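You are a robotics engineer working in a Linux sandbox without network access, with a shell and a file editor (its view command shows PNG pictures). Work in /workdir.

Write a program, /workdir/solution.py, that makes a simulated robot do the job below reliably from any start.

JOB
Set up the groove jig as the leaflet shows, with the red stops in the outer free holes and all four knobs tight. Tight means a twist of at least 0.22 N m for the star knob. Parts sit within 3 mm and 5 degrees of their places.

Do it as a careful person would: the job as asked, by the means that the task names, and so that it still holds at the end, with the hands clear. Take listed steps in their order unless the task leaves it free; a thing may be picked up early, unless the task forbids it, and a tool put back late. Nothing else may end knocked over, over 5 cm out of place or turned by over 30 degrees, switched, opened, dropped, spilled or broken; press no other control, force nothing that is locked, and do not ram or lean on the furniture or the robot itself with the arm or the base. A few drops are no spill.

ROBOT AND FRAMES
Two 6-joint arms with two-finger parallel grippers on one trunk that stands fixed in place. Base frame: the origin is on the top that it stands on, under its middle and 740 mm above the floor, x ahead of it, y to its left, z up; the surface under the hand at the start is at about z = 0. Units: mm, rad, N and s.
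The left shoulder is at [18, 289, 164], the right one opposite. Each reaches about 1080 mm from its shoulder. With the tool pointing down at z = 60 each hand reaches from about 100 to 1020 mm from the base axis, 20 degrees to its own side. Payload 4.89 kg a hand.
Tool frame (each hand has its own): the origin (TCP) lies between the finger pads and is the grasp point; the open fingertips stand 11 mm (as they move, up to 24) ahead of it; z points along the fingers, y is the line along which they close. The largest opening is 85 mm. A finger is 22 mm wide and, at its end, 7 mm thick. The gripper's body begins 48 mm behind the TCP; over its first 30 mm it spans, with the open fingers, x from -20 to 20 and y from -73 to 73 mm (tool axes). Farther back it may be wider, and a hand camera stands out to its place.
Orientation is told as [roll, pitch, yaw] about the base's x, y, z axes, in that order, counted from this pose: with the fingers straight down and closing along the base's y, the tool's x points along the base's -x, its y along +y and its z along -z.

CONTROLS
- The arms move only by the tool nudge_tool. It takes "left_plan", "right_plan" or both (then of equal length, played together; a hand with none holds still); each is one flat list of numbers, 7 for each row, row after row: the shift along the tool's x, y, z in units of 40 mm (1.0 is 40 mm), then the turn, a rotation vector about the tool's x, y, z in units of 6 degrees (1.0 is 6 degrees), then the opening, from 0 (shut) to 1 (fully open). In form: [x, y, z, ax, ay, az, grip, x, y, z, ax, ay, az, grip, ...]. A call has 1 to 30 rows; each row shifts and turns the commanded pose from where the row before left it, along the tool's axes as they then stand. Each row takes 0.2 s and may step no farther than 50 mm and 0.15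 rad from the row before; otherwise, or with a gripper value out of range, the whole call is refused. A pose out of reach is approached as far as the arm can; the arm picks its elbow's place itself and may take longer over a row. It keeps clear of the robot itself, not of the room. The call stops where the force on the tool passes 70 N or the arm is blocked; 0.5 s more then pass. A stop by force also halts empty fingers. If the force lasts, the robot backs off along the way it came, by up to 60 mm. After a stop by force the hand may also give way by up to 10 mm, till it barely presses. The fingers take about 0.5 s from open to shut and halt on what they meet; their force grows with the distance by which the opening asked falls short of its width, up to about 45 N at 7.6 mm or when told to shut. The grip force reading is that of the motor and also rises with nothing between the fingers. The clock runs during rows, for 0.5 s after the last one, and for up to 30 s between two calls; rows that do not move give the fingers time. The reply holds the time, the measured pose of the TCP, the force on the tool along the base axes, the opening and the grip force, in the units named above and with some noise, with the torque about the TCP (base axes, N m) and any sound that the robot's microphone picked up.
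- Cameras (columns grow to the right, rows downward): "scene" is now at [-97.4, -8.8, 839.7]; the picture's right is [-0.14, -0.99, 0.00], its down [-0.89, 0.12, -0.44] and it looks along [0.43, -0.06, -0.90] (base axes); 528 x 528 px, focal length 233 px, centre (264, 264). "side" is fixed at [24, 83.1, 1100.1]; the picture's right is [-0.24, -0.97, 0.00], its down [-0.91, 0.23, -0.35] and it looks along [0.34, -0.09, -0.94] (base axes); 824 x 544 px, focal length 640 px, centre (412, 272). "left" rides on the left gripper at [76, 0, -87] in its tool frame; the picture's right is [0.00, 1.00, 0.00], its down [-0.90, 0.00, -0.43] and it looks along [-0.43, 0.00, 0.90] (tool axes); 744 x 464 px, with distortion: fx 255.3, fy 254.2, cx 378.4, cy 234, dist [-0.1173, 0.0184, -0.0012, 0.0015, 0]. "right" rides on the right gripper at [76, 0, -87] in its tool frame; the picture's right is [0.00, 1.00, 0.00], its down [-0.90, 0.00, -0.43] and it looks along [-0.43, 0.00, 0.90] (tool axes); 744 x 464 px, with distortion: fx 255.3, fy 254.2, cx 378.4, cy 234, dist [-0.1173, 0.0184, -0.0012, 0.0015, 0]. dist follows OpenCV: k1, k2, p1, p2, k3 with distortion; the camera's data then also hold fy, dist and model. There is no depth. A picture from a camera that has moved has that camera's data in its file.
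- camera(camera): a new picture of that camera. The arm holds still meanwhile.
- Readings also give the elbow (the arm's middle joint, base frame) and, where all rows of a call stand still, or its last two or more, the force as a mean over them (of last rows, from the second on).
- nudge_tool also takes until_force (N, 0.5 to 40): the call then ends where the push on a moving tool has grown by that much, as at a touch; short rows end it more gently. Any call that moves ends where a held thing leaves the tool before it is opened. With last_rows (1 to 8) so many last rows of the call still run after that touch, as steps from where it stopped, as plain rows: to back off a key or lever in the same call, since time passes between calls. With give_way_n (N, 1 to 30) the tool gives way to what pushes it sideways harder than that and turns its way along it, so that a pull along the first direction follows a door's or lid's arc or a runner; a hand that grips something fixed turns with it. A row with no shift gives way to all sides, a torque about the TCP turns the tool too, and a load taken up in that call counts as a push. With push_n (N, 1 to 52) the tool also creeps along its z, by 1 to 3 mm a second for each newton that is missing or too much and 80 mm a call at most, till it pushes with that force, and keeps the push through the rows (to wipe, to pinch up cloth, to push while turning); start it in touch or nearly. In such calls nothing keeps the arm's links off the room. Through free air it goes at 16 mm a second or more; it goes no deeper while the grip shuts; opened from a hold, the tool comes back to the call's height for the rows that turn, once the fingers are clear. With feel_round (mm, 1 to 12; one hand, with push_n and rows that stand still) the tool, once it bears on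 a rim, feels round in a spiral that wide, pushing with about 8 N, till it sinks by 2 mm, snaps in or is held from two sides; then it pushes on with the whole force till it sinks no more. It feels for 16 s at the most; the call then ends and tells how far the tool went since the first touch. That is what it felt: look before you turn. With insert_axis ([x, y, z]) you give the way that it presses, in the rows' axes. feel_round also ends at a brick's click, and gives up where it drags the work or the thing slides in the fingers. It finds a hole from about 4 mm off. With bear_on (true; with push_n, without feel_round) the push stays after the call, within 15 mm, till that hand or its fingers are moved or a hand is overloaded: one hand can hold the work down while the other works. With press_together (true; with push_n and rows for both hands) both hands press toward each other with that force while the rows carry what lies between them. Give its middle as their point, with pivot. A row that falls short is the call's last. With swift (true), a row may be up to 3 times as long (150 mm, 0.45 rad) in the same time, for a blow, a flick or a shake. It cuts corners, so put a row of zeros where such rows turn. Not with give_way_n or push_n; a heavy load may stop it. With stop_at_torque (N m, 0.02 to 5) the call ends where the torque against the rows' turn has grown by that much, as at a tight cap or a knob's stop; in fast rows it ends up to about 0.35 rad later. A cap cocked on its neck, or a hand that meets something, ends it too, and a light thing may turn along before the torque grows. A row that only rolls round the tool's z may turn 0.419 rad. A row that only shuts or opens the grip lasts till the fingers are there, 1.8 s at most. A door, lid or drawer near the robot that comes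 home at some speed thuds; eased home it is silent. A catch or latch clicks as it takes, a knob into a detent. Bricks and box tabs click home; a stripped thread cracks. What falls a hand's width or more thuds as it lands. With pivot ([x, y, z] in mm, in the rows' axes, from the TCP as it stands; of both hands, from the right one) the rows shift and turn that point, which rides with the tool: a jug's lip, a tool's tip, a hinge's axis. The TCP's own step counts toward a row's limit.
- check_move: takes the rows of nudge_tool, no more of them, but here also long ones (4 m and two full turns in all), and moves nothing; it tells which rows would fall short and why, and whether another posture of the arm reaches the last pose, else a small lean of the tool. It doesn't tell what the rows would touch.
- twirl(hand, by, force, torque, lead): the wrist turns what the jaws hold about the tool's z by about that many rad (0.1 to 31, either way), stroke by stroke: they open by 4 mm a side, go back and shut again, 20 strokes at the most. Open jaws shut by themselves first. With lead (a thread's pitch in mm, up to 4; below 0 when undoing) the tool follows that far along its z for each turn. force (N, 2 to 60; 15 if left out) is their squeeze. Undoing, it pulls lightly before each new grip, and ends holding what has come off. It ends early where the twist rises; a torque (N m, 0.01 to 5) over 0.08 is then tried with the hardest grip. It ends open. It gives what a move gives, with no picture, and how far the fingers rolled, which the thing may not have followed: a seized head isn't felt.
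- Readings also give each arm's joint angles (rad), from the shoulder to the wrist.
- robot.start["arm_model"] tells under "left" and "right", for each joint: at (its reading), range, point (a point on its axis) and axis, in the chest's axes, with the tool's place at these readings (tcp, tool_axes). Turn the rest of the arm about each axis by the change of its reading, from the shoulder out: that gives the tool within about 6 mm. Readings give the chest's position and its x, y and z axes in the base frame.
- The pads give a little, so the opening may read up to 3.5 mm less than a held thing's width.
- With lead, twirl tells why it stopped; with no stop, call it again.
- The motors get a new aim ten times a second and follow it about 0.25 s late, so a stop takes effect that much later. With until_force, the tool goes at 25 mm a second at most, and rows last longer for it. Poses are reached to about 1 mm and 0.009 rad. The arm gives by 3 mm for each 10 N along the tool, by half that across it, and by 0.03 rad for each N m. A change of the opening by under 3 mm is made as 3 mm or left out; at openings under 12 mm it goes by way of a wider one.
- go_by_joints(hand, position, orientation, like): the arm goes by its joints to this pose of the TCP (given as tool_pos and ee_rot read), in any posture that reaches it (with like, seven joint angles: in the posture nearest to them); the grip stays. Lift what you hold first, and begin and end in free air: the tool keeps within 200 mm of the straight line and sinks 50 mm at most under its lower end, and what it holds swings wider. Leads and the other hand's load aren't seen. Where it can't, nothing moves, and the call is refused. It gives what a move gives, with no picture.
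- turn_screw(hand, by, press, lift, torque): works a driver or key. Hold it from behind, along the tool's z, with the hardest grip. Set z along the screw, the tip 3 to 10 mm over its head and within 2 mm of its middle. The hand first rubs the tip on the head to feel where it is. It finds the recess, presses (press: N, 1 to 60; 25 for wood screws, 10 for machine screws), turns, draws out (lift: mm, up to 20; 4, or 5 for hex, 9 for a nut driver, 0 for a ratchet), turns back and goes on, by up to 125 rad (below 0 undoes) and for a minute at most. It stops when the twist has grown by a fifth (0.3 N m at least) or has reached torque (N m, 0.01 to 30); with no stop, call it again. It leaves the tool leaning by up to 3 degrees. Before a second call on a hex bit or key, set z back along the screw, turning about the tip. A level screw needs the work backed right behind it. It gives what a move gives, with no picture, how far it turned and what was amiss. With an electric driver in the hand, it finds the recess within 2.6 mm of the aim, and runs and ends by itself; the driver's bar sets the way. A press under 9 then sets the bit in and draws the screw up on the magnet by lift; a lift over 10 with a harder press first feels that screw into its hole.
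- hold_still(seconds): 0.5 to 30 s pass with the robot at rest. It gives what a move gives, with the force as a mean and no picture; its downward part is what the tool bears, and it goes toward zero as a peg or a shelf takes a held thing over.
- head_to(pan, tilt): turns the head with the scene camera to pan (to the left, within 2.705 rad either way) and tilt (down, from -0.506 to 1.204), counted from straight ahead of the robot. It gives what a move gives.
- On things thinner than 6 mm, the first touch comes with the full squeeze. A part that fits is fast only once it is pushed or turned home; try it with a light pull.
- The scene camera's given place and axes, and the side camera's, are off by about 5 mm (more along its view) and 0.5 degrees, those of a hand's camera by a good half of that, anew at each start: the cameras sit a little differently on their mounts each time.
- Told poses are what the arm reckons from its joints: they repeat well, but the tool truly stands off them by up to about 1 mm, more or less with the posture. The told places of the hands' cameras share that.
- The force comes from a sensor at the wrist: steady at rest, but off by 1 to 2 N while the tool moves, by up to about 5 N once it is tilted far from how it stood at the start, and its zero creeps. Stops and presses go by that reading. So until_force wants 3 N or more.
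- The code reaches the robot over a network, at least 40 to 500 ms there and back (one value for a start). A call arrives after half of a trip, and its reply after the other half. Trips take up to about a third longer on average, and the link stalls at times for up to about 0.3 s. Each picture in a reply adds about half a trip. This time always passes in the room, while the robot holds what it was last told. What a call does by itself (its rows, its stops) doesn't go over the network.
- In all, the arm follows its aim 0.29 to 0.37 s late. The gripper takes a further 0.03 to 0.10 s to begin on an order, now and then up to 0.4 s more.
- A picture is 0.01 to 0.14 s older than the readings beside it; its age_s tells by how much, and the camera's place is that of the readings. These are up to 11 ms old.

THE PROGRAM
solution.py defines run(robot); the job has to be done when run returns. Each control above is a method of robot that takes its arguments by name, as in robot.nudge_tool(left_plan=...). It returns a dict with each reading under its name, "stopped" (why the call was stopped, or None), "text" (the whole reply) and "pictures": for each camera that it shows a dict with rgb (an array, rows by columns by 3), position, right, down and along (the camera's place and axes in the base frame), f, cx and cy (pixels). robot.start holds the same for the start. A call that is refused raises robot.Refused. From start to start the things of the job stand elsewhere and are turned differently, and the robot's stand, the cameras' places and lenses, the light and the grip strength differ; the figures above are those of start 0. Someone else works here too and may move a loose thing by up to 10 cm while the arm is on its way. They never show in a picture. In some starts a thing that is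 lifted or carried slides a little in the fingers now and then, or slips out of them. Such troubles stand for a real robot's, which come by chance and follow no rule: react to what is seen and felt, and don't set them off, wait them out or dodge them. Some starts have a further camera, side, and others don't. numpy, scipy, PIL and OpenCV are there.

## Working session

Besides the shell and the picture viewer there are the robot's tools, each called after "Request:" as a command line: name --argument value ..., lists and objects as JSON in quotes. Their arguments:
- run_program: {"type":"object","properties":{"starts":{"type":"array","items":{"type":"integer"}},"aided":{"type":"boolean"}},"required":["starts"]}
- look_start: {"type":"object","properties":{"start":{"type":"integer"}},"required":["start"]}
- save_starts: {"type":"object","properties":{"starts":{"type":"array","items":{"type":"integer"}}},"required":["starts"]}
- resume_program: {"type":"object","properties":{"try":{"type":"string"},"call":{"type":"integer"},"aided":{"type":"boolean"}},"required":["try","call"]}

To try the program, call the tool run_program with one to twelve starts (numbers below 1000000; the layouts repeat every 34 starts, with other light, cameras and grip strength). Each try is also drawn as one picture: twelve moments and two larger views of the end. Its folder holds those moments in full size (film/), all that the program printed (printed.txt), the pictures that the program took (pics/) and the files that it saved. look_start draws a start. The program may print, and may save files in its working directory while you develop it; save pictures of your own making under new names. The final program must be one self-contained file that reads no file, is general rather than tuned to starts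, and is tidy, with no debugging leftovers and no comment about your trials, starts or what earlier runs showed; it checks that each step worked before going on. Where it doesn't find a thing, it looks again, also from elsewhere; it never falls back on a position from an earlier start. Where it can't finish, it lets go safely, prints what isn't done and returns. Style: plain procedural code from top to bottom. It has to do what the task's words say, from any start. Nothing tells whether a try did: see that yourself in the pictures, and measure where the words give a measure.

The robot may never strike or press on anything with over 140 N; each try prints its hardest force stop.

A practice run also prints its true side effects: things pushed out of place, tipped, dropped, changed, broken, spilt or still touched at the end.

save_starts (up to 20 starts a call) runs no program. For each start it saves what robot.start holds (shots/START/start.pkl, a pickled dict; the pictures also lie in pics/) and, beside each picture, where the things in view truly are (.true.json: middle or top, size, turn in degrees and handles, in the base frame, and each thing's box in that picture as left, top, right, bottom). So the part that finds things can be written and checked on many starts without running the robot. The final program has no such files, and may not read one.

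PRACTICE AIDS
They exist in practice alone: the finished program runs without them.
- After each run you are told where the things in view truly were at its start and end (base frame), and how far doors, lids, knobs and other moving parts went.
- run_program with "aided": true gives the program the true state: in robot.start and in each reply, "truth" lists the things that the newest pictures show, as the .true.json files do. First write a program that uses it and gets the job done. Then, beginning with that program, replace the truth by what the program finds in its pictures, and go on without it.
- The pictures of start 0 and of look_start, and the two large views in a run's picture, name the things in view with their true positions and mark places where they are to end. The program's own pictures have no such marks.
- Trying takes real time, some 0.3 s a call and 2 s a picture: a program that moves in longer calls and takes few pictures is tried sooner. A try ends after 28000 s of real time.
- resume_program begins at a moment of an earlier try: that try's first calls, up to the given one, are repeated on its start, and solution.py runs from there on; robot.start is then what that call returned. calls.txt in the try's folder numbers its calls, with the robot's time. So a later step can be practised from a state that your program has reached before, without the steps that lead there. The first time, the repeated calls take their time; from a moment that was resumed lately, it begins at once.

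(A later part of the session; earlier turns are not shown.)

```bash
cd /workdir && cat src/c_move.py src/d_cam.py
```

```text
# ---------------------------------------------------------------- moving

def measured_pose(hand):
    pose = shift(*state.reply[hand + "_tool_pos"])
    pose[:3, :3] = Rotation.from_euler("xyz", state.reply[hand + "_ee_rot"]).as_matrix()
    return pose @ turn(y=np.pi)


def measured_opening(hand):
    return float(np.clip(state.reply[hand + "_opening"], 0, MAX_OPENING))


def straight(start, end, step=40.0, angle=0.12):
    """Poses on the straight way from start (left out) to end."""
    spin = Rotation.from_matrix(start[:3, :3].T @ end[:3, :3]).as_rotvec()
    count = int(np.ceil(max(distance(start, end) / step, np.linalg.norm(spin) / angle, 1)))
    share = np.arange(1, count + 1)[:, None] / count
    poses = np.tile(np.eye(4), (count, 1, 1))
    poses[:, :3, :3] = start[:3, :3] @ Rotation.from_rotvec(share * spin).as_matrix()
    poses[:, :3, 3] = start[:3, 3] + share * (end[:3, 3] - start[:3, 3])
    return poses


def rows_for(hand, poses):
    rows, before = [], state.aim[hand]
    for pose in poses:
        step = inverse(before) @ pose
        spin = Rotation.from_matrix(step[:3, :3]).as_rotvec()
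        rows += [*step[:3, 3] / 40, *spin / np.radians(6), state.grip[hand] / MAX_OPENING]
        before = pose
    return [float(value) for value in rows]


def follow(hand, poses, **options):
    """Run the tool through the poses. Returns why it was stopped, or None."""
    for first in range(0, len(poses), 30):
        batch = poses[first:first + 30]
        state.reply = state.robot.nudge_tool(**{hand + "_plan": rows_for(hand, batch)}, **options)
        reached = measured_pose(hand)
        if state.reply["stopped"] or distance(reached, batch[-1]) > 15:
            state.aim[hand] = reached
            return state.reply["stopped"] or "fell short"
        state.aim[hand] = batch[-1]
    return None


def retrack(hand):
    """In free air the commanded pose is the measured one, but for the arm's small play."""
    reached = measured_pose(hand)
    if distance(reached, state.aim[hand]) > 1.0:
        state.aim[hand] = shift(*(reached[:3, 3] - state.aim[hand][:3, 3])) @ state.aim[hand]
    if angle_between(reached, state.aim[hand]) > 0.009:
        state.aim[hand] = state.aim[hand].copy()
        state.aim[hand][:3, :3] = reached[:3, :3]


def move_straight(hand, pose, step=25.0, **options):
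    return follow(hand, straight(state.aim[hand], pose, step, step / 250), **options)


def set_grip(hand, opening):
    state.grip[hand] = float(np.clip(opening, 0, MAX_OPENING))
    follow(hand, [state.aim[hand]] * 2)
    return measured_opening(hand)


def sweep(hand, start, end):
    """Poses from start (left out) to end, turning the wrist the way that its joint allows."""
    ends = np.array([start, end])
    rolls = wrist_roll(hand, ends)
    count = int(max(distance(start, end) / 36, (abs(rolls[1] - rolls[0]) + np.linalg.norm(
        end[:3, 2] - start[:3, 2])) / 0.12)) + 1
    while True:
        poses = pose_with_roll(hand, chain(start[:3, 3], end[:3, 3], count + 1),
                               unit(chain(start[:3, 2], end[:3, 2], count + 1)),
                               np.linspace(*rolls, count + 1))
        spins = Rotation.from_matrix(np.swapaxes(poses[:-1, :3, :3], 1, 2) @ poses[1:, :3, :3])
        if spins.magnitude().max() < 0.135 or count > 90:
            return poses[1:]
        count += 1 + count // 6


def riding_spheres(hand):
    spheres = gripper_spheres(max(measured_opening(hand), state.grip[hand]))
    held = state.held[hand]
    return spheres if held is None else np.vstack([spheres, load_spheres(held.kind, held.in_hand)])


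def free_way(hand, poses, start, goal, margin=14.0):
    """Whether the poses are clear; near its ends a way may be as tight as they are."""
    ends = np.array([start, goal])
    away = np.linalg.norm(poses[:, None, :3, 3] - ends[:, :3, 3], axis=-1)
    spheres, boxes = riding_spheres(hand), room_boxes() + bench_boxes()
    if state.held[hand] is not None:
        load = load_spheres(state.held[hand].kind, state.held[hand].in_hand)
        centres, radii, _ = arm_spheres(hand, poses)
        if (point_gaps(centres, apply(poses, load[:, :3])) - radii[:, None] - load[:, 3]).min() < 8:
            return False
    for room, wanted in ((lambda p: arm_room(hand, p), 10.0), (lambda p: tool_room(p, spheres, boxes), margin)):
        gaps = room(np.concatenate([ends, poses]))
        if (gaps[2:] < np.minimum(wanted, (gaps[:2] - 2 + 0.1 * away).min(1))).any():
            return False
    return True


def candidate_ways(hand, start, goal):
    """Lists of poses to pass through: first the plain ways, then random detours."""
    def raised(pose, height, backwards=0.0):
        return shift(z=max(height - pose[2, 3], 0)) @ pose @ shift(z=-backwards)

    yield []
    for height in (130, 170, 230, 300, 370):
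        yield [raised(start, height), raised(goal, height)]
    for _ in range(300):
        height = state.random.uniform(120, 380)
        heading = SIDE[hand] * state.random.uniform(-0.6, 1.3)
        place = state.shoulder[hand] * [1, 1, 0] + height * UP + state.random.uniform(290, 480) * np.array(
            [np.cos(heading), np.sin(heading), 0])
        roll = np.clip(wrist_roll(hand, np.array([start, goal])) @ state.random.dirichlet([0.5, 0.5])
                       + state.random.normal(0, 0.4), -MAX_ROLL, MAX_ROLL)
        ends = [raised(pose, state.random.uniform(0, height), state.random.uniform(0, 60)) for pose in (start, goal)]
        yield [ends[0], pose_with_roll(hand, place, -UP, np.array(roll)), ends[1]]


def controller_agrees(hand, poses):
    poses = poses[::-1][::len(poses) // 30 + 1][::-1]
    try:
        return "fall short" not in state.robot.check_move(**{hand + "_plan": rows_for(hand, poses)})["text"]
    except state.robot.Refused:
        return False


def plan_way(hand, goal):
    start, refusals = state.aim[hand], 0
    for stops in candidate_ways(hand, start, goal):
        corners = [start] + stops + [goal]
        legs = [sweep(hand, a, b) for a, b in zip(corners, corners[1:])
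                if b is goal or distance(a, b) > 1 or angle_between(a, b) > 0.01]
        poses = np.concatenate(legs)
        if max(map(len, legs)) < 90 and free_way(hand, poses, start, goal):
            if controller_agrees(hand, poses):
                return poses
            refusals += 1
            if refusals > 5:
                break
    return None


def rest_poses(hand):
    """Poses in which the arm waits, clear of the jig."""
    poses = np.array([tool_pose((x, -SIDE[hand] * y, z), yaw) for yaw in (0, -SIDE[hand] * 0.8)
                      for x, y, z in ((380, 470, 300), (380, 330, 300), (360, 330, 520), (480, 330, 560), (300, 620, 300))])
    return poses[arm_room(hand, poses, alone=True) > 12]


def make_room(hand, busy):
    """Take this arm out of the way of the other one, which is to pass through those poses."""
    gap = arms_gap(other(hand), busy, state.aim[hand]).min()
    if gap > 110 or state.held[hand] is not None:
        return
    rests = rest_poses(hand)
    gaps = np.array([arms_gap(other(hand), busy, pose).min() for pose in rests])
    for index in np.argsort(-np.minimum(gaps, 160), kind="stable")[:3]:
        if gaps[index] > gap + 10 and go_to(hand, rests[index]):
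            return


def go_to(hand, goal):
    retrack(hand)
    poses = plan_way(hand, goal)
    if poses is None or (why := follow(hand, poses)):
        log('  NO WAY', hand, goal[:3, 3].round(), poses is not None and why)
        return False
    retrack(hand)
    if distance(state.aim[hand], goal) > 2 or angle_between(state.aim[hand], goal) > 0.015:
        log('  OFF', hand, distance(state.aim[hand], goal), angle_between(state.aim[hand], goal), state.reply['text'][:200])
        move_straight(hand, goal)
        retrack(hand)
    return distance(state.aim[hand], goal) < 4 and angle_between(state.aim[hand], goal) < 0.04


def travel(hand, goal):
    """Go to the goal through free air. Returns whether the tool got there."""
    make_room(other(hand), sweep(hand, state.aim[hand], goal)[::-3])
    return go_to(hand, goal)


# ---------------------------------------------------------------- pictures

def pixel_rays(picture, pixels):
    matrix = np.array([[picture["f"], 0, picture["cx"]], [0, picture["fy"], picture["cy"]], [0, 0, 1]])
    flat = cv2.undistortPointsIter(np.asarray(pixels, float).reshape(-1, 1, 2), matrix,
                                   np.asarray(picture["dist"], float), None, None, (3, 40, 1e-8))[:, 0]
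    return unit(np.c_[flat, np.ones(len(flat))])


def camera_pose(view):
    return view.told @ state.mount[view.hand]


def project(view, points, camera=None):
    """Column, row and distance of each point in the picture."""
    picture = view.picture
    local = apply(inverse(camera_pose(view) if camera is None else camera), points)
    depth = np.maximum(local[..., 2], 1e-3)
    x, y = np.clip(local[..., 0] / depth, -4, 4), np.clip(local[..., 1] / depth, -4, 4)
    k1, k2, p1, p2 = picture["dist"][:4]
    r2 = x * x + y * y
    scale = 1 + r2 * (k1 + k2 * r2)
    return np.stack([(x * scale + 2 * p1 * x * y + p2 * (r2 + 2 * x * x)) * picture["f"] + picture["cx"],
                     (y * scale + p1 * (r2 + 2 * y * y) + 2 * p2 * x * y) * picture["fy"] + picture["cy"],
                     np.linalg.norm(local, axis=-1)], -1)


def sphere_depth(origin, rays, centres, radii):
    """Distance along each ray to the first sphere that it meets."""
    offsets = centres - origin
    keep = np.linalg.norm(offsets, axis=1) > radii
    along = rays @ offsets[keep].T
    inside = radii[keep] ** 2 - dot(offsets, offsets)[keep] + along ** 2
    return np.where((inside > 0) & (along > 0), along - np.sqrt(np.abs(inside)), np.inf).min(1)


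def box_depth(origin, rays, boxes):
    """Distance along each ray to the first box that it meets."""
    depth = np.full(len(rays), np.inf)
    for pose, half in boxes:
        start, way = apply(inverse(pose), origin), rays @ pose[:3, :3] + 1e-9
        faces = np.sort([(-half - start) / way, (half - start) / way], axis=0)
        enter, leave = faces[0].max(1), faces[1].min(1)
        depth = np.where((enter < leave) & (enter > 0), np.minimum(depth, enter), depth)
    return depth


def make_view(hand, picture):
    """A picture with its camera's pose and a coarse map of where the robot blocks the view."""
    told = shift(*picture["position"])
    told[:3, :3] = Rotation.from_matrix(np.c_[picture["right"], picture["down"], picture["along"]]).as_matrix()
    view = SimpleNamespace(hand=hand, picture=picture, told=told, tool=measured_pose(hand))
    height, width = picture["rgb"].shape[:2]
    grid = np.mgrid[2:height:4, 2:width:4][::-1].transpose(1, 2, 0)
    view.rays = pixel_rays(picture, grid)
    camera = camera_pose(view)
    own, own_radii = body_spheres(hand, view.tool)
    rest, rest_radii = body_spheres(other(hand), measured_pose(other(hand)))
    own_radii = own_radii + np.where(own_radii > 40, 10, 1.5)
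    depth = sphere_depth(camera[:3, 3], view.rays @ camera[:3, :3].T, np.vstack([own, rest]),
                         np.r_[own_radii, rest_radii + 12])
    view.depth = depth.reshape(grid.shape[:2])
    view.smooth = cv2.GaussianBlur(picture["rgb"].astype(np.float32), (0, 0), 0.6)
    view.log = np.log(view.smooth + 6)
    view.bench = bench_colour(view)
    return view


def take_view(hand):
    return make_view(hand, state.robot.camera(camera=hand)["pictures"][hand])


def in_sight(view, spots):
    """Whether projected points lie in the picture with no part of the robot before them."""
    height, width = view.log.shape[:2]
    u, v = spots[..., 0], spots[..., 1]
    inside = (u > 2) & (u < width - 3) & (v > 2) & (v < height - 3)
    row, column = np.clip(v / 4, 0, view.depth.shape[0] - 1), np.clip(u / 4, 0, view.depth.shape[1] - 1)
    return inside & (view.depth[row.astype(int), column.astype(int)] > spots[..., 2])


def viewing_poses(hand, target, height):
    """Tool poses from which the hand's camera sees the target well, the best first."""
    poses, costs = [], []
    for yaw, lean, slant in product(np.arange(-np.pi, np.pi, np.pi / 6), (0, -0.3, 0.3, 0.6), (0.2, 0.45)):
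        pose = tool_pose((0, 0, 0), yaw, lean)
        sight = pose[:3, :3] @ [-np.sin(slant), 0, np.cos(slant)]
        pose[:3, 3] = target - sight * height / -sight[2] - pose[:3, :3] @ CAMERA_AT
        poses.append(pose)
        costs.append(0.5 * abs(lean) + 2 * np.arccos(-sight[2]) ** 2 + 0.2 * slant)
    poses = np.array(poses)
    costs += 0.1 * np.abs(wrist_roll(hand, poses) - wrist_roll(hand, state.aim[hand]))
    clear = (arm_room(hand, poses, alone=True) > 12) & (
        tool_room(poses, riding_spheres(hand), room_boxes() + bench_boxes()) > 15)
    centres, radii, _ = arm_spheres(hand, poses)
    around = target + 0.2 * height * np.array([(0, 0, 0), (1, 0, 0), (-1, 0, 0), (0, 1, 0), (0, -1, 0)])
    for index in np.flatnonzero(clear):
        eye = apply(poses[index], CAMERA_AT)
        rays, reach = unit(around - eye), np.linalg.norm(around - eye, axis=1)
        depth = np.minimum(sphere_depth(eye, rays, centres[index, 2:], radii[2:]), box_depth(eye, rays, room_boxes()))
        costs[index] += (depth < reach - 10) @ [3, 0.3, 0.3, 0.3, 0.3]
    return [poses[index] for index in np.argsort(costs) if clear[index]]


def look_at(hand, target, height):
    """A picture of the target from about that far above it, or None where the hand can't get there."""
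    for pose in viewing_poses(hand, np.asarray(target, float), height)[:4]:
        if travel(hand, pose):
            return take_view(hand)
    return None


def plan_map(view, frame, low, high, cell):
    """The picture laid onto the x-y plane of a frame: log colours, what is in sight, and the points."""
    x, y = np.meshgrid(np.arange(low[0], high[0], cell), np.arange(low[1], high[1], cell), indexing="ij")
    points = apply(frame, np.stack([x, y, 0 * x], -1))
    spots = project(view, points)
    maps = spots.astype(np.float32)
    return cv2.remap(view.log, maps[..., 0], maps[..., 1], cv2.INTER_LINEAR), in_sight(view, spots), points


def bench_colour(view):
    """The bench is grey and fills most of the picture: it gives the colour cast and the exposure."""
    colours, seen, points = plan_map(view, np.eye(4), (60, -700), (700, 650), 6)
    eye = camera_pose(view)[:3, 3]
    colours = colours[seen & (np.linalg.norm(points - eye, axis=-1) < 2.2 * eye[2] + 100)]
    tint = colours - colours[:, 1:2]
    grey = (np.abs(tint[:, 0]) < 0.25) & (np.abs(tint[:, 2]) < 0.3)
    for reach in (0.15, 0.08):
        grey = np.abs(tint - np.median(tint[grey], axis=0)).max(1) < reach
    return np.median(colours[grey], axis=0)
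```

```bash
cd /workdir && cat src/h_grasp.py src/i_handle.py src/j_job.py t_init.py t_mech.py t_x.py
```

```text
# ---------------------------------------------------------------- choosing a grasp

def make_grasps(kind):
    """Ways to hold a part: tool poses in its frame, the width between the pads, and a cost."""
    length, width, height = SIZE[kind]
    leans, depths = np.radians(np.arange(-60, 61, 10)), (12, 9, 7, 5, 3, 1, -1, -3)
    if kind in HOLES:
        sides = range(4) if kind in ("batten", "stop") else (0,)
        offsets = (0, 14, -14, 27, -27, 45, -45, 62, -62)
        frames = [(shift(offset, 0, height / 2) @ turn(x=side * np.pi / 2) @ turn(z=flip), (width, height)[side % 2],
                   abs(offset * np.cos(flip) + 27 * (kind == "front")) / 60)
                  for side, flip, offset in product(sides, (0, np.pi), offsets)]
    elif kind == "pin":
        leans = np.radians(np.arange(-90, 91, 10))
        frames = [(shift(z=43) @ turn(z=k * np.pi / 8), width, 0) for k in range(16)]
    else:
        frames = [(shift(z=18) @ turn(z=k * np.pi / 3), width, 0) for k in range(6)]
    holds = np.array([tool_pose((0, 0, 0), 0, lean) @ shift(z=depth) for lean, depth in product(leans, depths)])
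    shallow = np.tile((12 - np.array(depths)) / 20, len(leans))
    return SimpleNamespace(
        poses=np.concatenate([frame @ holds @ shift(z=-fingertip(across)) for frame, across, _ in frames]),
        widths=np.repeat([across for _, across, _ in frames], len(holds)),
        costs=np.concatenate([cost + shallow for _, _, cost in frames]))


def tilt(poses):
    return np.arccos(np.clip(-poses[..., 2, 2], -1, 1))


def finger_clearance(kind, pose, tools, widths):
    """How far the fingertips' corners stay above the underside of the part's body."""
    centre, half = thing_box(kind, pose)
    lowest = centre[2, 3] - np.abs(centre[2, :3]) @ half if kind != "pin" or pose[2, 2] < 0.7 else pose[2, 3] + PIN_SHAFT
    if kind in HOLES:
        along = dot(tools[:, :3, 3] - centre[:3, 3], centre[:3, 0])
        lowest = lowest + abs(centre[2, 0]) * half[0] + along * centre[2, 0]
    tips = tools[:, 2, 3] + tools[:, 2, 2] * fingertip(widths)
    return tips - 11 * np.abs(tools[:, 2, 0]) - (widths / 2 + 12) * np.abs(tools[:, 2, 1]) - lowest


def approach_room(hand, tools, width, gap, rise, boxes, part=()):
    """The room that the hand has on its way down to these poses, with its fingers open by gap a side."""
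    spheres = gripper_spheres(width + 2 * gap)
    room = tool_room(shift(z=3.5) @ tools, gripper_spheres(width), boxes)
    for height in (3.5, 16, 30):
        room = np.minimum(room, tool_room(shift(z=height) @ tools, spheres, [*boxes, *part]))
    for height in (0, rise):
        room = np.minimum(room, arm_room(hand, shift(z=height) @ tools, alone=True) - 4)
    return room


def tightness(room):
    return np.where(room < 1.2, np.inf, np.maximum(4.5 - room, 0) / 3)


def placing_costs(hand, kind, tools, width, skip=None):
    boxes = room_boxes() + bench_boxes(skip)
    return tightness(approach_room(hand, tools, width, RELEASE_GAP, HOVER[kind] + 10, boxes)) + (
        0.06 * wrist_roll(hand, tools) ** 2)


def plan_picks(hand, thing, goals=None, upright=False):
    """Grasps with which the hand can pick the thing up and set it down at one of the goals, best first."""
    kind, grasps = thing.kind, state.grasps[thing.kind]
    tools = thing.pose @ grasps.poses
    costs = grasps.costs + 2 * tilt(tools) ** 2 + 0.04 * wrist_roll(hand, tools) ** 2 + max(
        SIDE[hand] * thing.pose[1, 3], 0) / 300
    usable = (finger_clearance(kind, thing.pose, tools, grasps.widths) > 1.4) & (tilt(tools) < 1.1)
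    if goals is not None:
        placed = goals[0] @ grasps.poses
        costs = costs + 2 * tilt(placed) ** 2
        usable &= (finger_clearance(kind, goals[0], placed, grasps.widths) > 1.4) & (
            tilt(placed) < (0.05 if upright else 1.1))
    order = np.flatnonzero(usable)
    order = order[arm_room(hand, tools[order], alone=True) > 5] if len(order) else order
    order = order[np.argsort(costs[order])]
    boxes, part = room_boxes() + bench_boxes(thing), [part_box(kind, thing.pose)] * (kind in HOLES)
    picks = []
    for first in range(0, len(order), 60):
        if picks and costs[order[first]] > min(pick.cost for pick in picks) + 0.3:
            break
        for width in set(grasps.widths[order[first:first + 60]]):
            batch = np.array([i for i in order[first:first + 60] if grasps.widths[i] == width])
            options = [tightness(approach_room(hand, tools[batch], width, gap, PICK_RISE, boxes, part)) + extra
                       for gap, extra in PICK_GAPS]
            total = costs[batch] + np.min(options, 0)
            if goals is not None and np.isfinite(total).any():
                placed = (goals[:, None] @ grasps.poses[batch]).reshape(-1, 4, 4)
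                total = total + placing_costs(hand, kind, placed, width, thing).reshape(len(goals), -1).min(0)
            picks += [SimpleNamespace(hand=hand, grasp=grasps.poses[i], width=width, gap=PICK_GAPS[choice][0], cost=cost)
                      for i, choice, cost in zip(batch, np.argmin(options, 0), total) if np.isfinite(cost)]
    return sorted(picks, key=lambda pick: pick.cost)


def alike(kind, pose):
    """The pose, and those in which the part does just as well."""
    count = 2 if kind in HOLES else 12
    return np.array([pose @ turn(z=2 * np.pi * k / count) for k in range(count)])


# ---------------------------------------------------------------- picking up and setting down

def relocate(thing, view):
    """Find a loose part again in a new picture. Returns whether it is still thereabouts."""
    kind, screens = thing.kind, screens_for(thing)
    pose, share, count = settle([view], kind, thing.pose, screens)
    agreement = colour_match([screened(view, screens)], [likeness(view, kind)], kind, pose[None])[1][0]
    found = Thing(kind, pose, share) if count >= 20 and agreement > 0.55 else None
    if found is None or share < 0.7:
        afresh = detect([view], kind, middle(kind, thing.pose), 220, thing)
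        found = afresh if afresh and (found is None or afresh.share > share + 0.03) else found
    if found is None or found.share < LEAST_SHARE[kind]:
        state.loose.remove(thing)
        return False
    thing.pose, thing.share = found.pose, found.share
    return True


def nearest_alike(kind, pose, wanted):
    """The same part, named so that its frame is closest to the wanted one."""
    count = {"pin": 360, "knob": 6}.get(kind, 2)
    spins = np.zeros((count, 6))
    spins[:, 5] = np.arange(count) * 2 * np.pi / count
    poses = pose @ changes(spins)
    return poses[np.einsum("ij,nij->n", wanted[:3, :3], poses[:, :3, :3]).argmax()]


def holds(hand):
    width = state.held[hand].width
    return width - 5 < measured_opening(hand) < width + 4


def pick_up(thing, pick):
    """Go to the part, look at it once more, grasp it and lift it. Returns whether it is held."""
    hand, planned = pick.hand, thing.pose
    set_grip(hand, pick.width + 2 * pick.gap)
    if not travel(hand, shift(z=PICK_RISE) @ planned @ pick.grasp):
        return False
    view = take_view(hand)
    found = relocate(thing, view)
    refresh([view])
    if not found or thing not in state.loose:
        return False
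    thing.pose = nearest_alike(thing.kind, thing.pose, planned)
    tool = thing.pose @ pick.grasp
    log('pick', thing.kind, hand, round(thing.share, 2), (thing.pose - planned)[:3, 3].round(1), round(angle_between(thing.pose, planned), 3), 'tilt', round(float(tilt(tool)), 2))
    if distance(thing.pose, planned) > 8 or angle_between(thing.pose, planned) > 0.15 or approach_room(
            hand, tool[None], pick.width, pick.gap, PICK_RISE, room_boxes() + bench_boxes(thing))[0] < 0:
        return False
    move_straight(hand, shift(z=PICK_RISE - 8) @ tool)
    stopped = move_straight(hand, tool, step=4, until_force=10)
    if not stopped:
        set_grip(hand, 0)
    log('  grasp', stopped, measured_opening(hand), (measured_pose(hand) - tool)[:3, 3].round(1), state.reply[hand + '_wrist_force'])
    state.held[hand], thing.width = thing, pick.width
    if stopped or not holds(hand):
        state.held[hand] = None
        set_grip(hand, pick.width + 2 * pick.gap)
        move_straight(hand, shift(z=PICK_RISE) @ tool)
        return False
    state.loose.remove(thing)
    thing.in_hand = inverse(measured_pose(hand)) @ thing.pose
    thing.in_hand[1, 3] -= middle(thing.kind, thing.in_hand)[1]
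    move_straight(hand, shift(z=PICK_RISE) @ tool, step=10)
    return True


def measure_held(hand, view):
    """Find how the held part lies in the fingers. Returns the share of its edges that were seen."""
    held = state.held[hand]
    kind = held.kind

    def fit(in_hand):
        def place(values, _=None):
            return view.tool @ nudged(np.eye(4), values) @ in_hand

        spin = 0.03 if kind == "knob" else 0.01
        values, share, count = fit_edges([view], kind, place, (2, 1, 2, 0.01, 0.04, spin), (8, 5, 3, 2.5))
        return share * (count >= 15), nudged(np.eye(4), values) @ in_hand

    def vary(poses, scale):
        values = state.random.normal(size=(len(poses), 6)) * (6, 0, 4, 0, 0.1, 0) * scale
        return view.tool @ changes(values) @ inverse(view.tool) @ poses

    fits = [fit(held.in_hand)]
    if fits[0][0] < 0.75:
        poses = vary(np.tile(view.tool @ held.in_hand, (800, 1, 1)), 2.0)
        poses = improve([view], [likeness(view, kind)], kind, poses, vary)
        fits += [fit(inverse(view.tool) @ pose) for pose in poses[:40:5]]
    share, in_hand = max(fits, key=lambda found: found[0] + 0.05 * (found is fits[0]))
    d = in_hand @ inverse(held.in_hand); log('  held', round(share, 2), round(fits[0][0], 2), d[:3, 3].round(2), Rotation.from_matrix(d[:3, :3]).as_rotvec().round(3))
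    if share > 0.35:
        held.in_hand = in_hand
    return share


def plate_seen(view):
    """Where this picture shows the plate, which takes out the arm's small error in this posture."""
    held = state.held[view.hand]
    screens = leaflet_boxes() + [thing_box(thing.kind, thing.pose, 2) for thing in state.loose + state.fitted]
    if held:
        screens.append(thing_box(held.kind, view.tool @ held.in_hand, 2))
    pose, share, count = fit_pose([view], "plate", state.plate, (0.7, 0.7, 0.4, 0, 0, 0.002), (3, 2.5, 2), screens)
    log('  plate', round(share, 2), count, (pose - state.plate)[:3, 3].round(2), round(1e3 * (yaw_of(pose) - yaw_of(state.plate)), 1))
    return pose if count >= 20 and share > 0.5 else state.plate


def carry_to(hand, place):
    """Carry the held part to above its place on the plate. Returns that place, turned as suits the arm."""
    held = state.held[hand]
    places = alike(held.kind, place)
    tools = state.plate @ places @ inverse(held.in_hand)
    costs = placing_costs(hand, held.kind, tools, measured_opening(hand)) + 0.05 * np.abs(
        wrist_roll(hand, tools) - wrist_roll(hand, state.aim[hand]))
    for index in np.argsort(costs)[:3]:
        if holds(hand) and travel(hand, shift(z=HOVER[held.kind] + 6) @ tools[index]):
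            return places[index]
    return None


def line_up(hand, place):
    """Bring the held part just over its place by sight. Returns the tool's pose when it is seated."""
    held = state.held[hand]
    up = shift(z=HOVER[held.kind])
    for _ in range(3):
        view = take_view(hand)
        measure_held(hand, view)
        tool = plate_seen(view) @ place @ inverse(held.in_hand)
        close = distance(view.tool, up @ tool) < 9 and angle_between(view.tool, tool) < 0.02
        move_straight(hand, up @ tool, step=10)
        if close:
            break
    return tool


def lower(hand, pose):
    """Go slowly down to the pose and rest there. Returns whether nothing holds the part up."""
    before = wrench(hand)
    stopped = follow(hand, [*straight(state.aim[hand], pose, 2.5, 0.01), pose, pose], until_force=25)
    push = wrench(hand) - before
    log('  lower', stopped and stopped[:20], (measured_pose(hand) - pose)[:3, 3].round(1), push.round(2))
    return not stopped and push[2] < 3.5 and np.linalg.norm(push[3:5]) < 0.22


def push_home(hand, tool):
    """Lower the held part through its entry down to its seat. Returns whether it got there."""
    kind = state.held[hand].kind
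    if not lower(hand, shift(z=ENTRY[kind] - 5.5) @ tool):
        return False
    move_straight(hand, shift(z=4) @ tool, step=4, until_force=20)
    stopped = move_straight(hand, shift(z=-4) @ tool, step=1.5, until_force=8)
    log('  seat', stopped and stopped[:20], (measured_pose(hand) - tool)[:3, 3].round(1), wrench(hand))
    return measured_pose(hand)[2, 3] - tool[2, 3] < 2


def wrench(hand):
    return np.r_[state.reply[hand + "_wrist_force"], state.reply[hand + "_wrist_torque"]]


def let_go(hand):
    width = measured_opening(hand)
    set_grip(hand, width + 2 * RELEASE_GAP + 2)
    state.held[hand] = None
    move_straight(hand, shift(z=PICK_RISE) @ state.aim[hand], step=12)


# ---------------------------------------------------------------- the job

def job_steps():
    """The leaflet's steps in their order: each part's kind and its place on the plate."""
    plate, batten, front, rail = (SIZE[kind][2] for kind in ("plate", "batten", "front", "rail"))
    across = np.pi / 2
    return ([("batten", flat_pose(0, y, plate, 0)) for y in (150, -150)]
            + [("front", flat_pose(0, 0, plate, across))]
            + [("pin", flat_pose(x, y, plate + front - PIN_SHAFT, 0)) for x, y in PIN_HOLES]
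            + [("rail", flat_pose(x, 0, plate + batten, across)) for x in (PEG_PITCH, -PEG_PITCH)]
            + [("knob", flat_pose(x, y, plate + batten + rail, 0)) for x, y in STUDS]
            + [("stop", flat_pose(0, y, plate + batten + rail, 0)) for y in (92, -92)])

import pickle,os,json,time
def begin0(robot):
    state.robot, state.reply = robot, robot.start
    state.shoulder = {h: np.array([60,-420*SIDE[h],164.]) for h in HANDS}
    state.aim = {h: measured_pose(h) for h in HANDS}
    state.grip = {h: 85. for h in HANDS}; state.held = {h: None for h in HANDS}
    state.mount = {h: np.eye(4) for h in HANDS}
    state.plate = state.leaflet = None; state.loose, state.fitted = [], []
    state.random = np.random.default_rng(0); state.shapes=make_shapes()
DATA=[]
_tv=take_view
def take_view(h):
    v=_tv(h); DATA.append((getattr(state,'tag',''),h,v.picture,{k:x for k,x in state.reply.items() if k!='pictures'})); return v
def dump():
    pickle.dump(DATA,open('data2.pkl','wb'))
    pickle.dump(frozen(),open('state.pkl','wb'))
def show(): print(' '.join('%s(%.0f,%.0f,%.0f|%.2f|%.2f)'%(t.kind[0],*middle(t.kind,t.pose),t.pose[2,2],t.share) for t in state.loose))
def log(*a): print(*a)
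CALLS=[0]
class Counting:
    def __init__(s,r): s.r=r; s.Refused=r.Refused; s.start=r.start
    def __getattr__(s,n):
        f=getattr(s.r,n)
        def g(*a,**k):
            CALLS[0]+=1; return f(*a,**k)
        return g
def checkpoint(name):
    pickle.dump((CALLS[0],frozen(),{k:x for k,x in state.reply.items() if k!='pictures'}),open('cp_%03d.pkl'%CALLS[0],'wb')); log('#',CALLS[0],name,'t=%.0f'%state.reply['time_s'])
def restore(robot):
    begin0(robot); state.robot=Counting(robot); state.grasps={k:make_grasps(k) for k in NEEDED}
    if robot.start.get('time_s',9)<1: return False
    CALLS[0],s,rep=pickle.load(open(open('/workdir/resume.txt').read().strip(),'rb')); thaw(s); state.reply=rep
    return True

def frozen():
    s={k:v for k,v in vars(state).items() if k not in('robot','reply','shapes','grasps')}
    s['loose']=[vars(t) for t in state.loose]; s['fitted']=[vars(t) for t in state.fitted]; s['held']={h:t and vars(t) for h,t in state.held.items()}
    return s
def thaw(s):
    vars(state).update(s); state.loose=[Thing(**t) for t in s['loose']]; state.fitted=[Thing(**t) for t in s['fitted']]; state.held={h:t and Thing(**t) for h,t in s['held'].items()}
def run(robot):
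    np.set_printoptions(suppress=True)
    if not restore(robot): survey()
    try:
      for k,P in job_steps()[len(state.fitted):]:
        checkpoint(k); state.tag=k
        goals=alike(k,state.plate@P)
        for a in range(3):
            best=[(p.cost,t,p) for t in state.loose if t.kind==k for h in HANDS for p in plan_picks(h,t,goals,k=='knob')[:1]]
            if not best: log('no pick'); return
            _,t,p=min(best,key=lambda b:b[0])
            if pick_up(t,p): break
        else: return
        h=p.hand; P=carry_to(h,P)
        if P is None: log('no line up'); return
        for a in range(3):
            tool=line_up(h,P)
            if k=='knob': checkpoint('at knob'); return
            if push_home(h,tool): break
            take_view(h); move_straight(h,shift(z=HOVER[k])@tool,step=5)
        else: return
        let_go(h); v=take_view(h); pl=plate_seen(v); G=nearest_alike(k,state.plate@P,state.plate@P)
        pose,sh,n=fit_pose([v],k,pl@P,(2,2,1,.005,.005,.01),screens=screens_for()); e=inverse(pl@P)@pose
        log('  seated',round(sh,2),n,e[:3,3].round(2),Rotation.from_matrix(e[:3,:3]).as_rotvec().round(3))
        t.pose=state.plate@P; state.fitted.append(t)
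    finally: dump()
def run(robot):
    np.set_printoptions(suppress=True)
    begin0(robot); h='left'; state.grip[h]=0; T=measured_pose(h); print(T[:3,3])
    move_straight(h,shift(z=-5)@T)
    for z in (7,8,9,10,11,12,13,14,16,18,22,30,40,46,47,48):
        st=follow(h,[shift(z=-z)@T]*3); M=measured_pose(h)
        print(z,st,(M-T)[:3,3].round(2),Rotation.from_matrix(M[:3,:3]@T[:3,:3].T).as_rotvec().round(4),wrench(h))
        if abs(wrench(h)[2])>40: break
    print(state.reply['text'])
```

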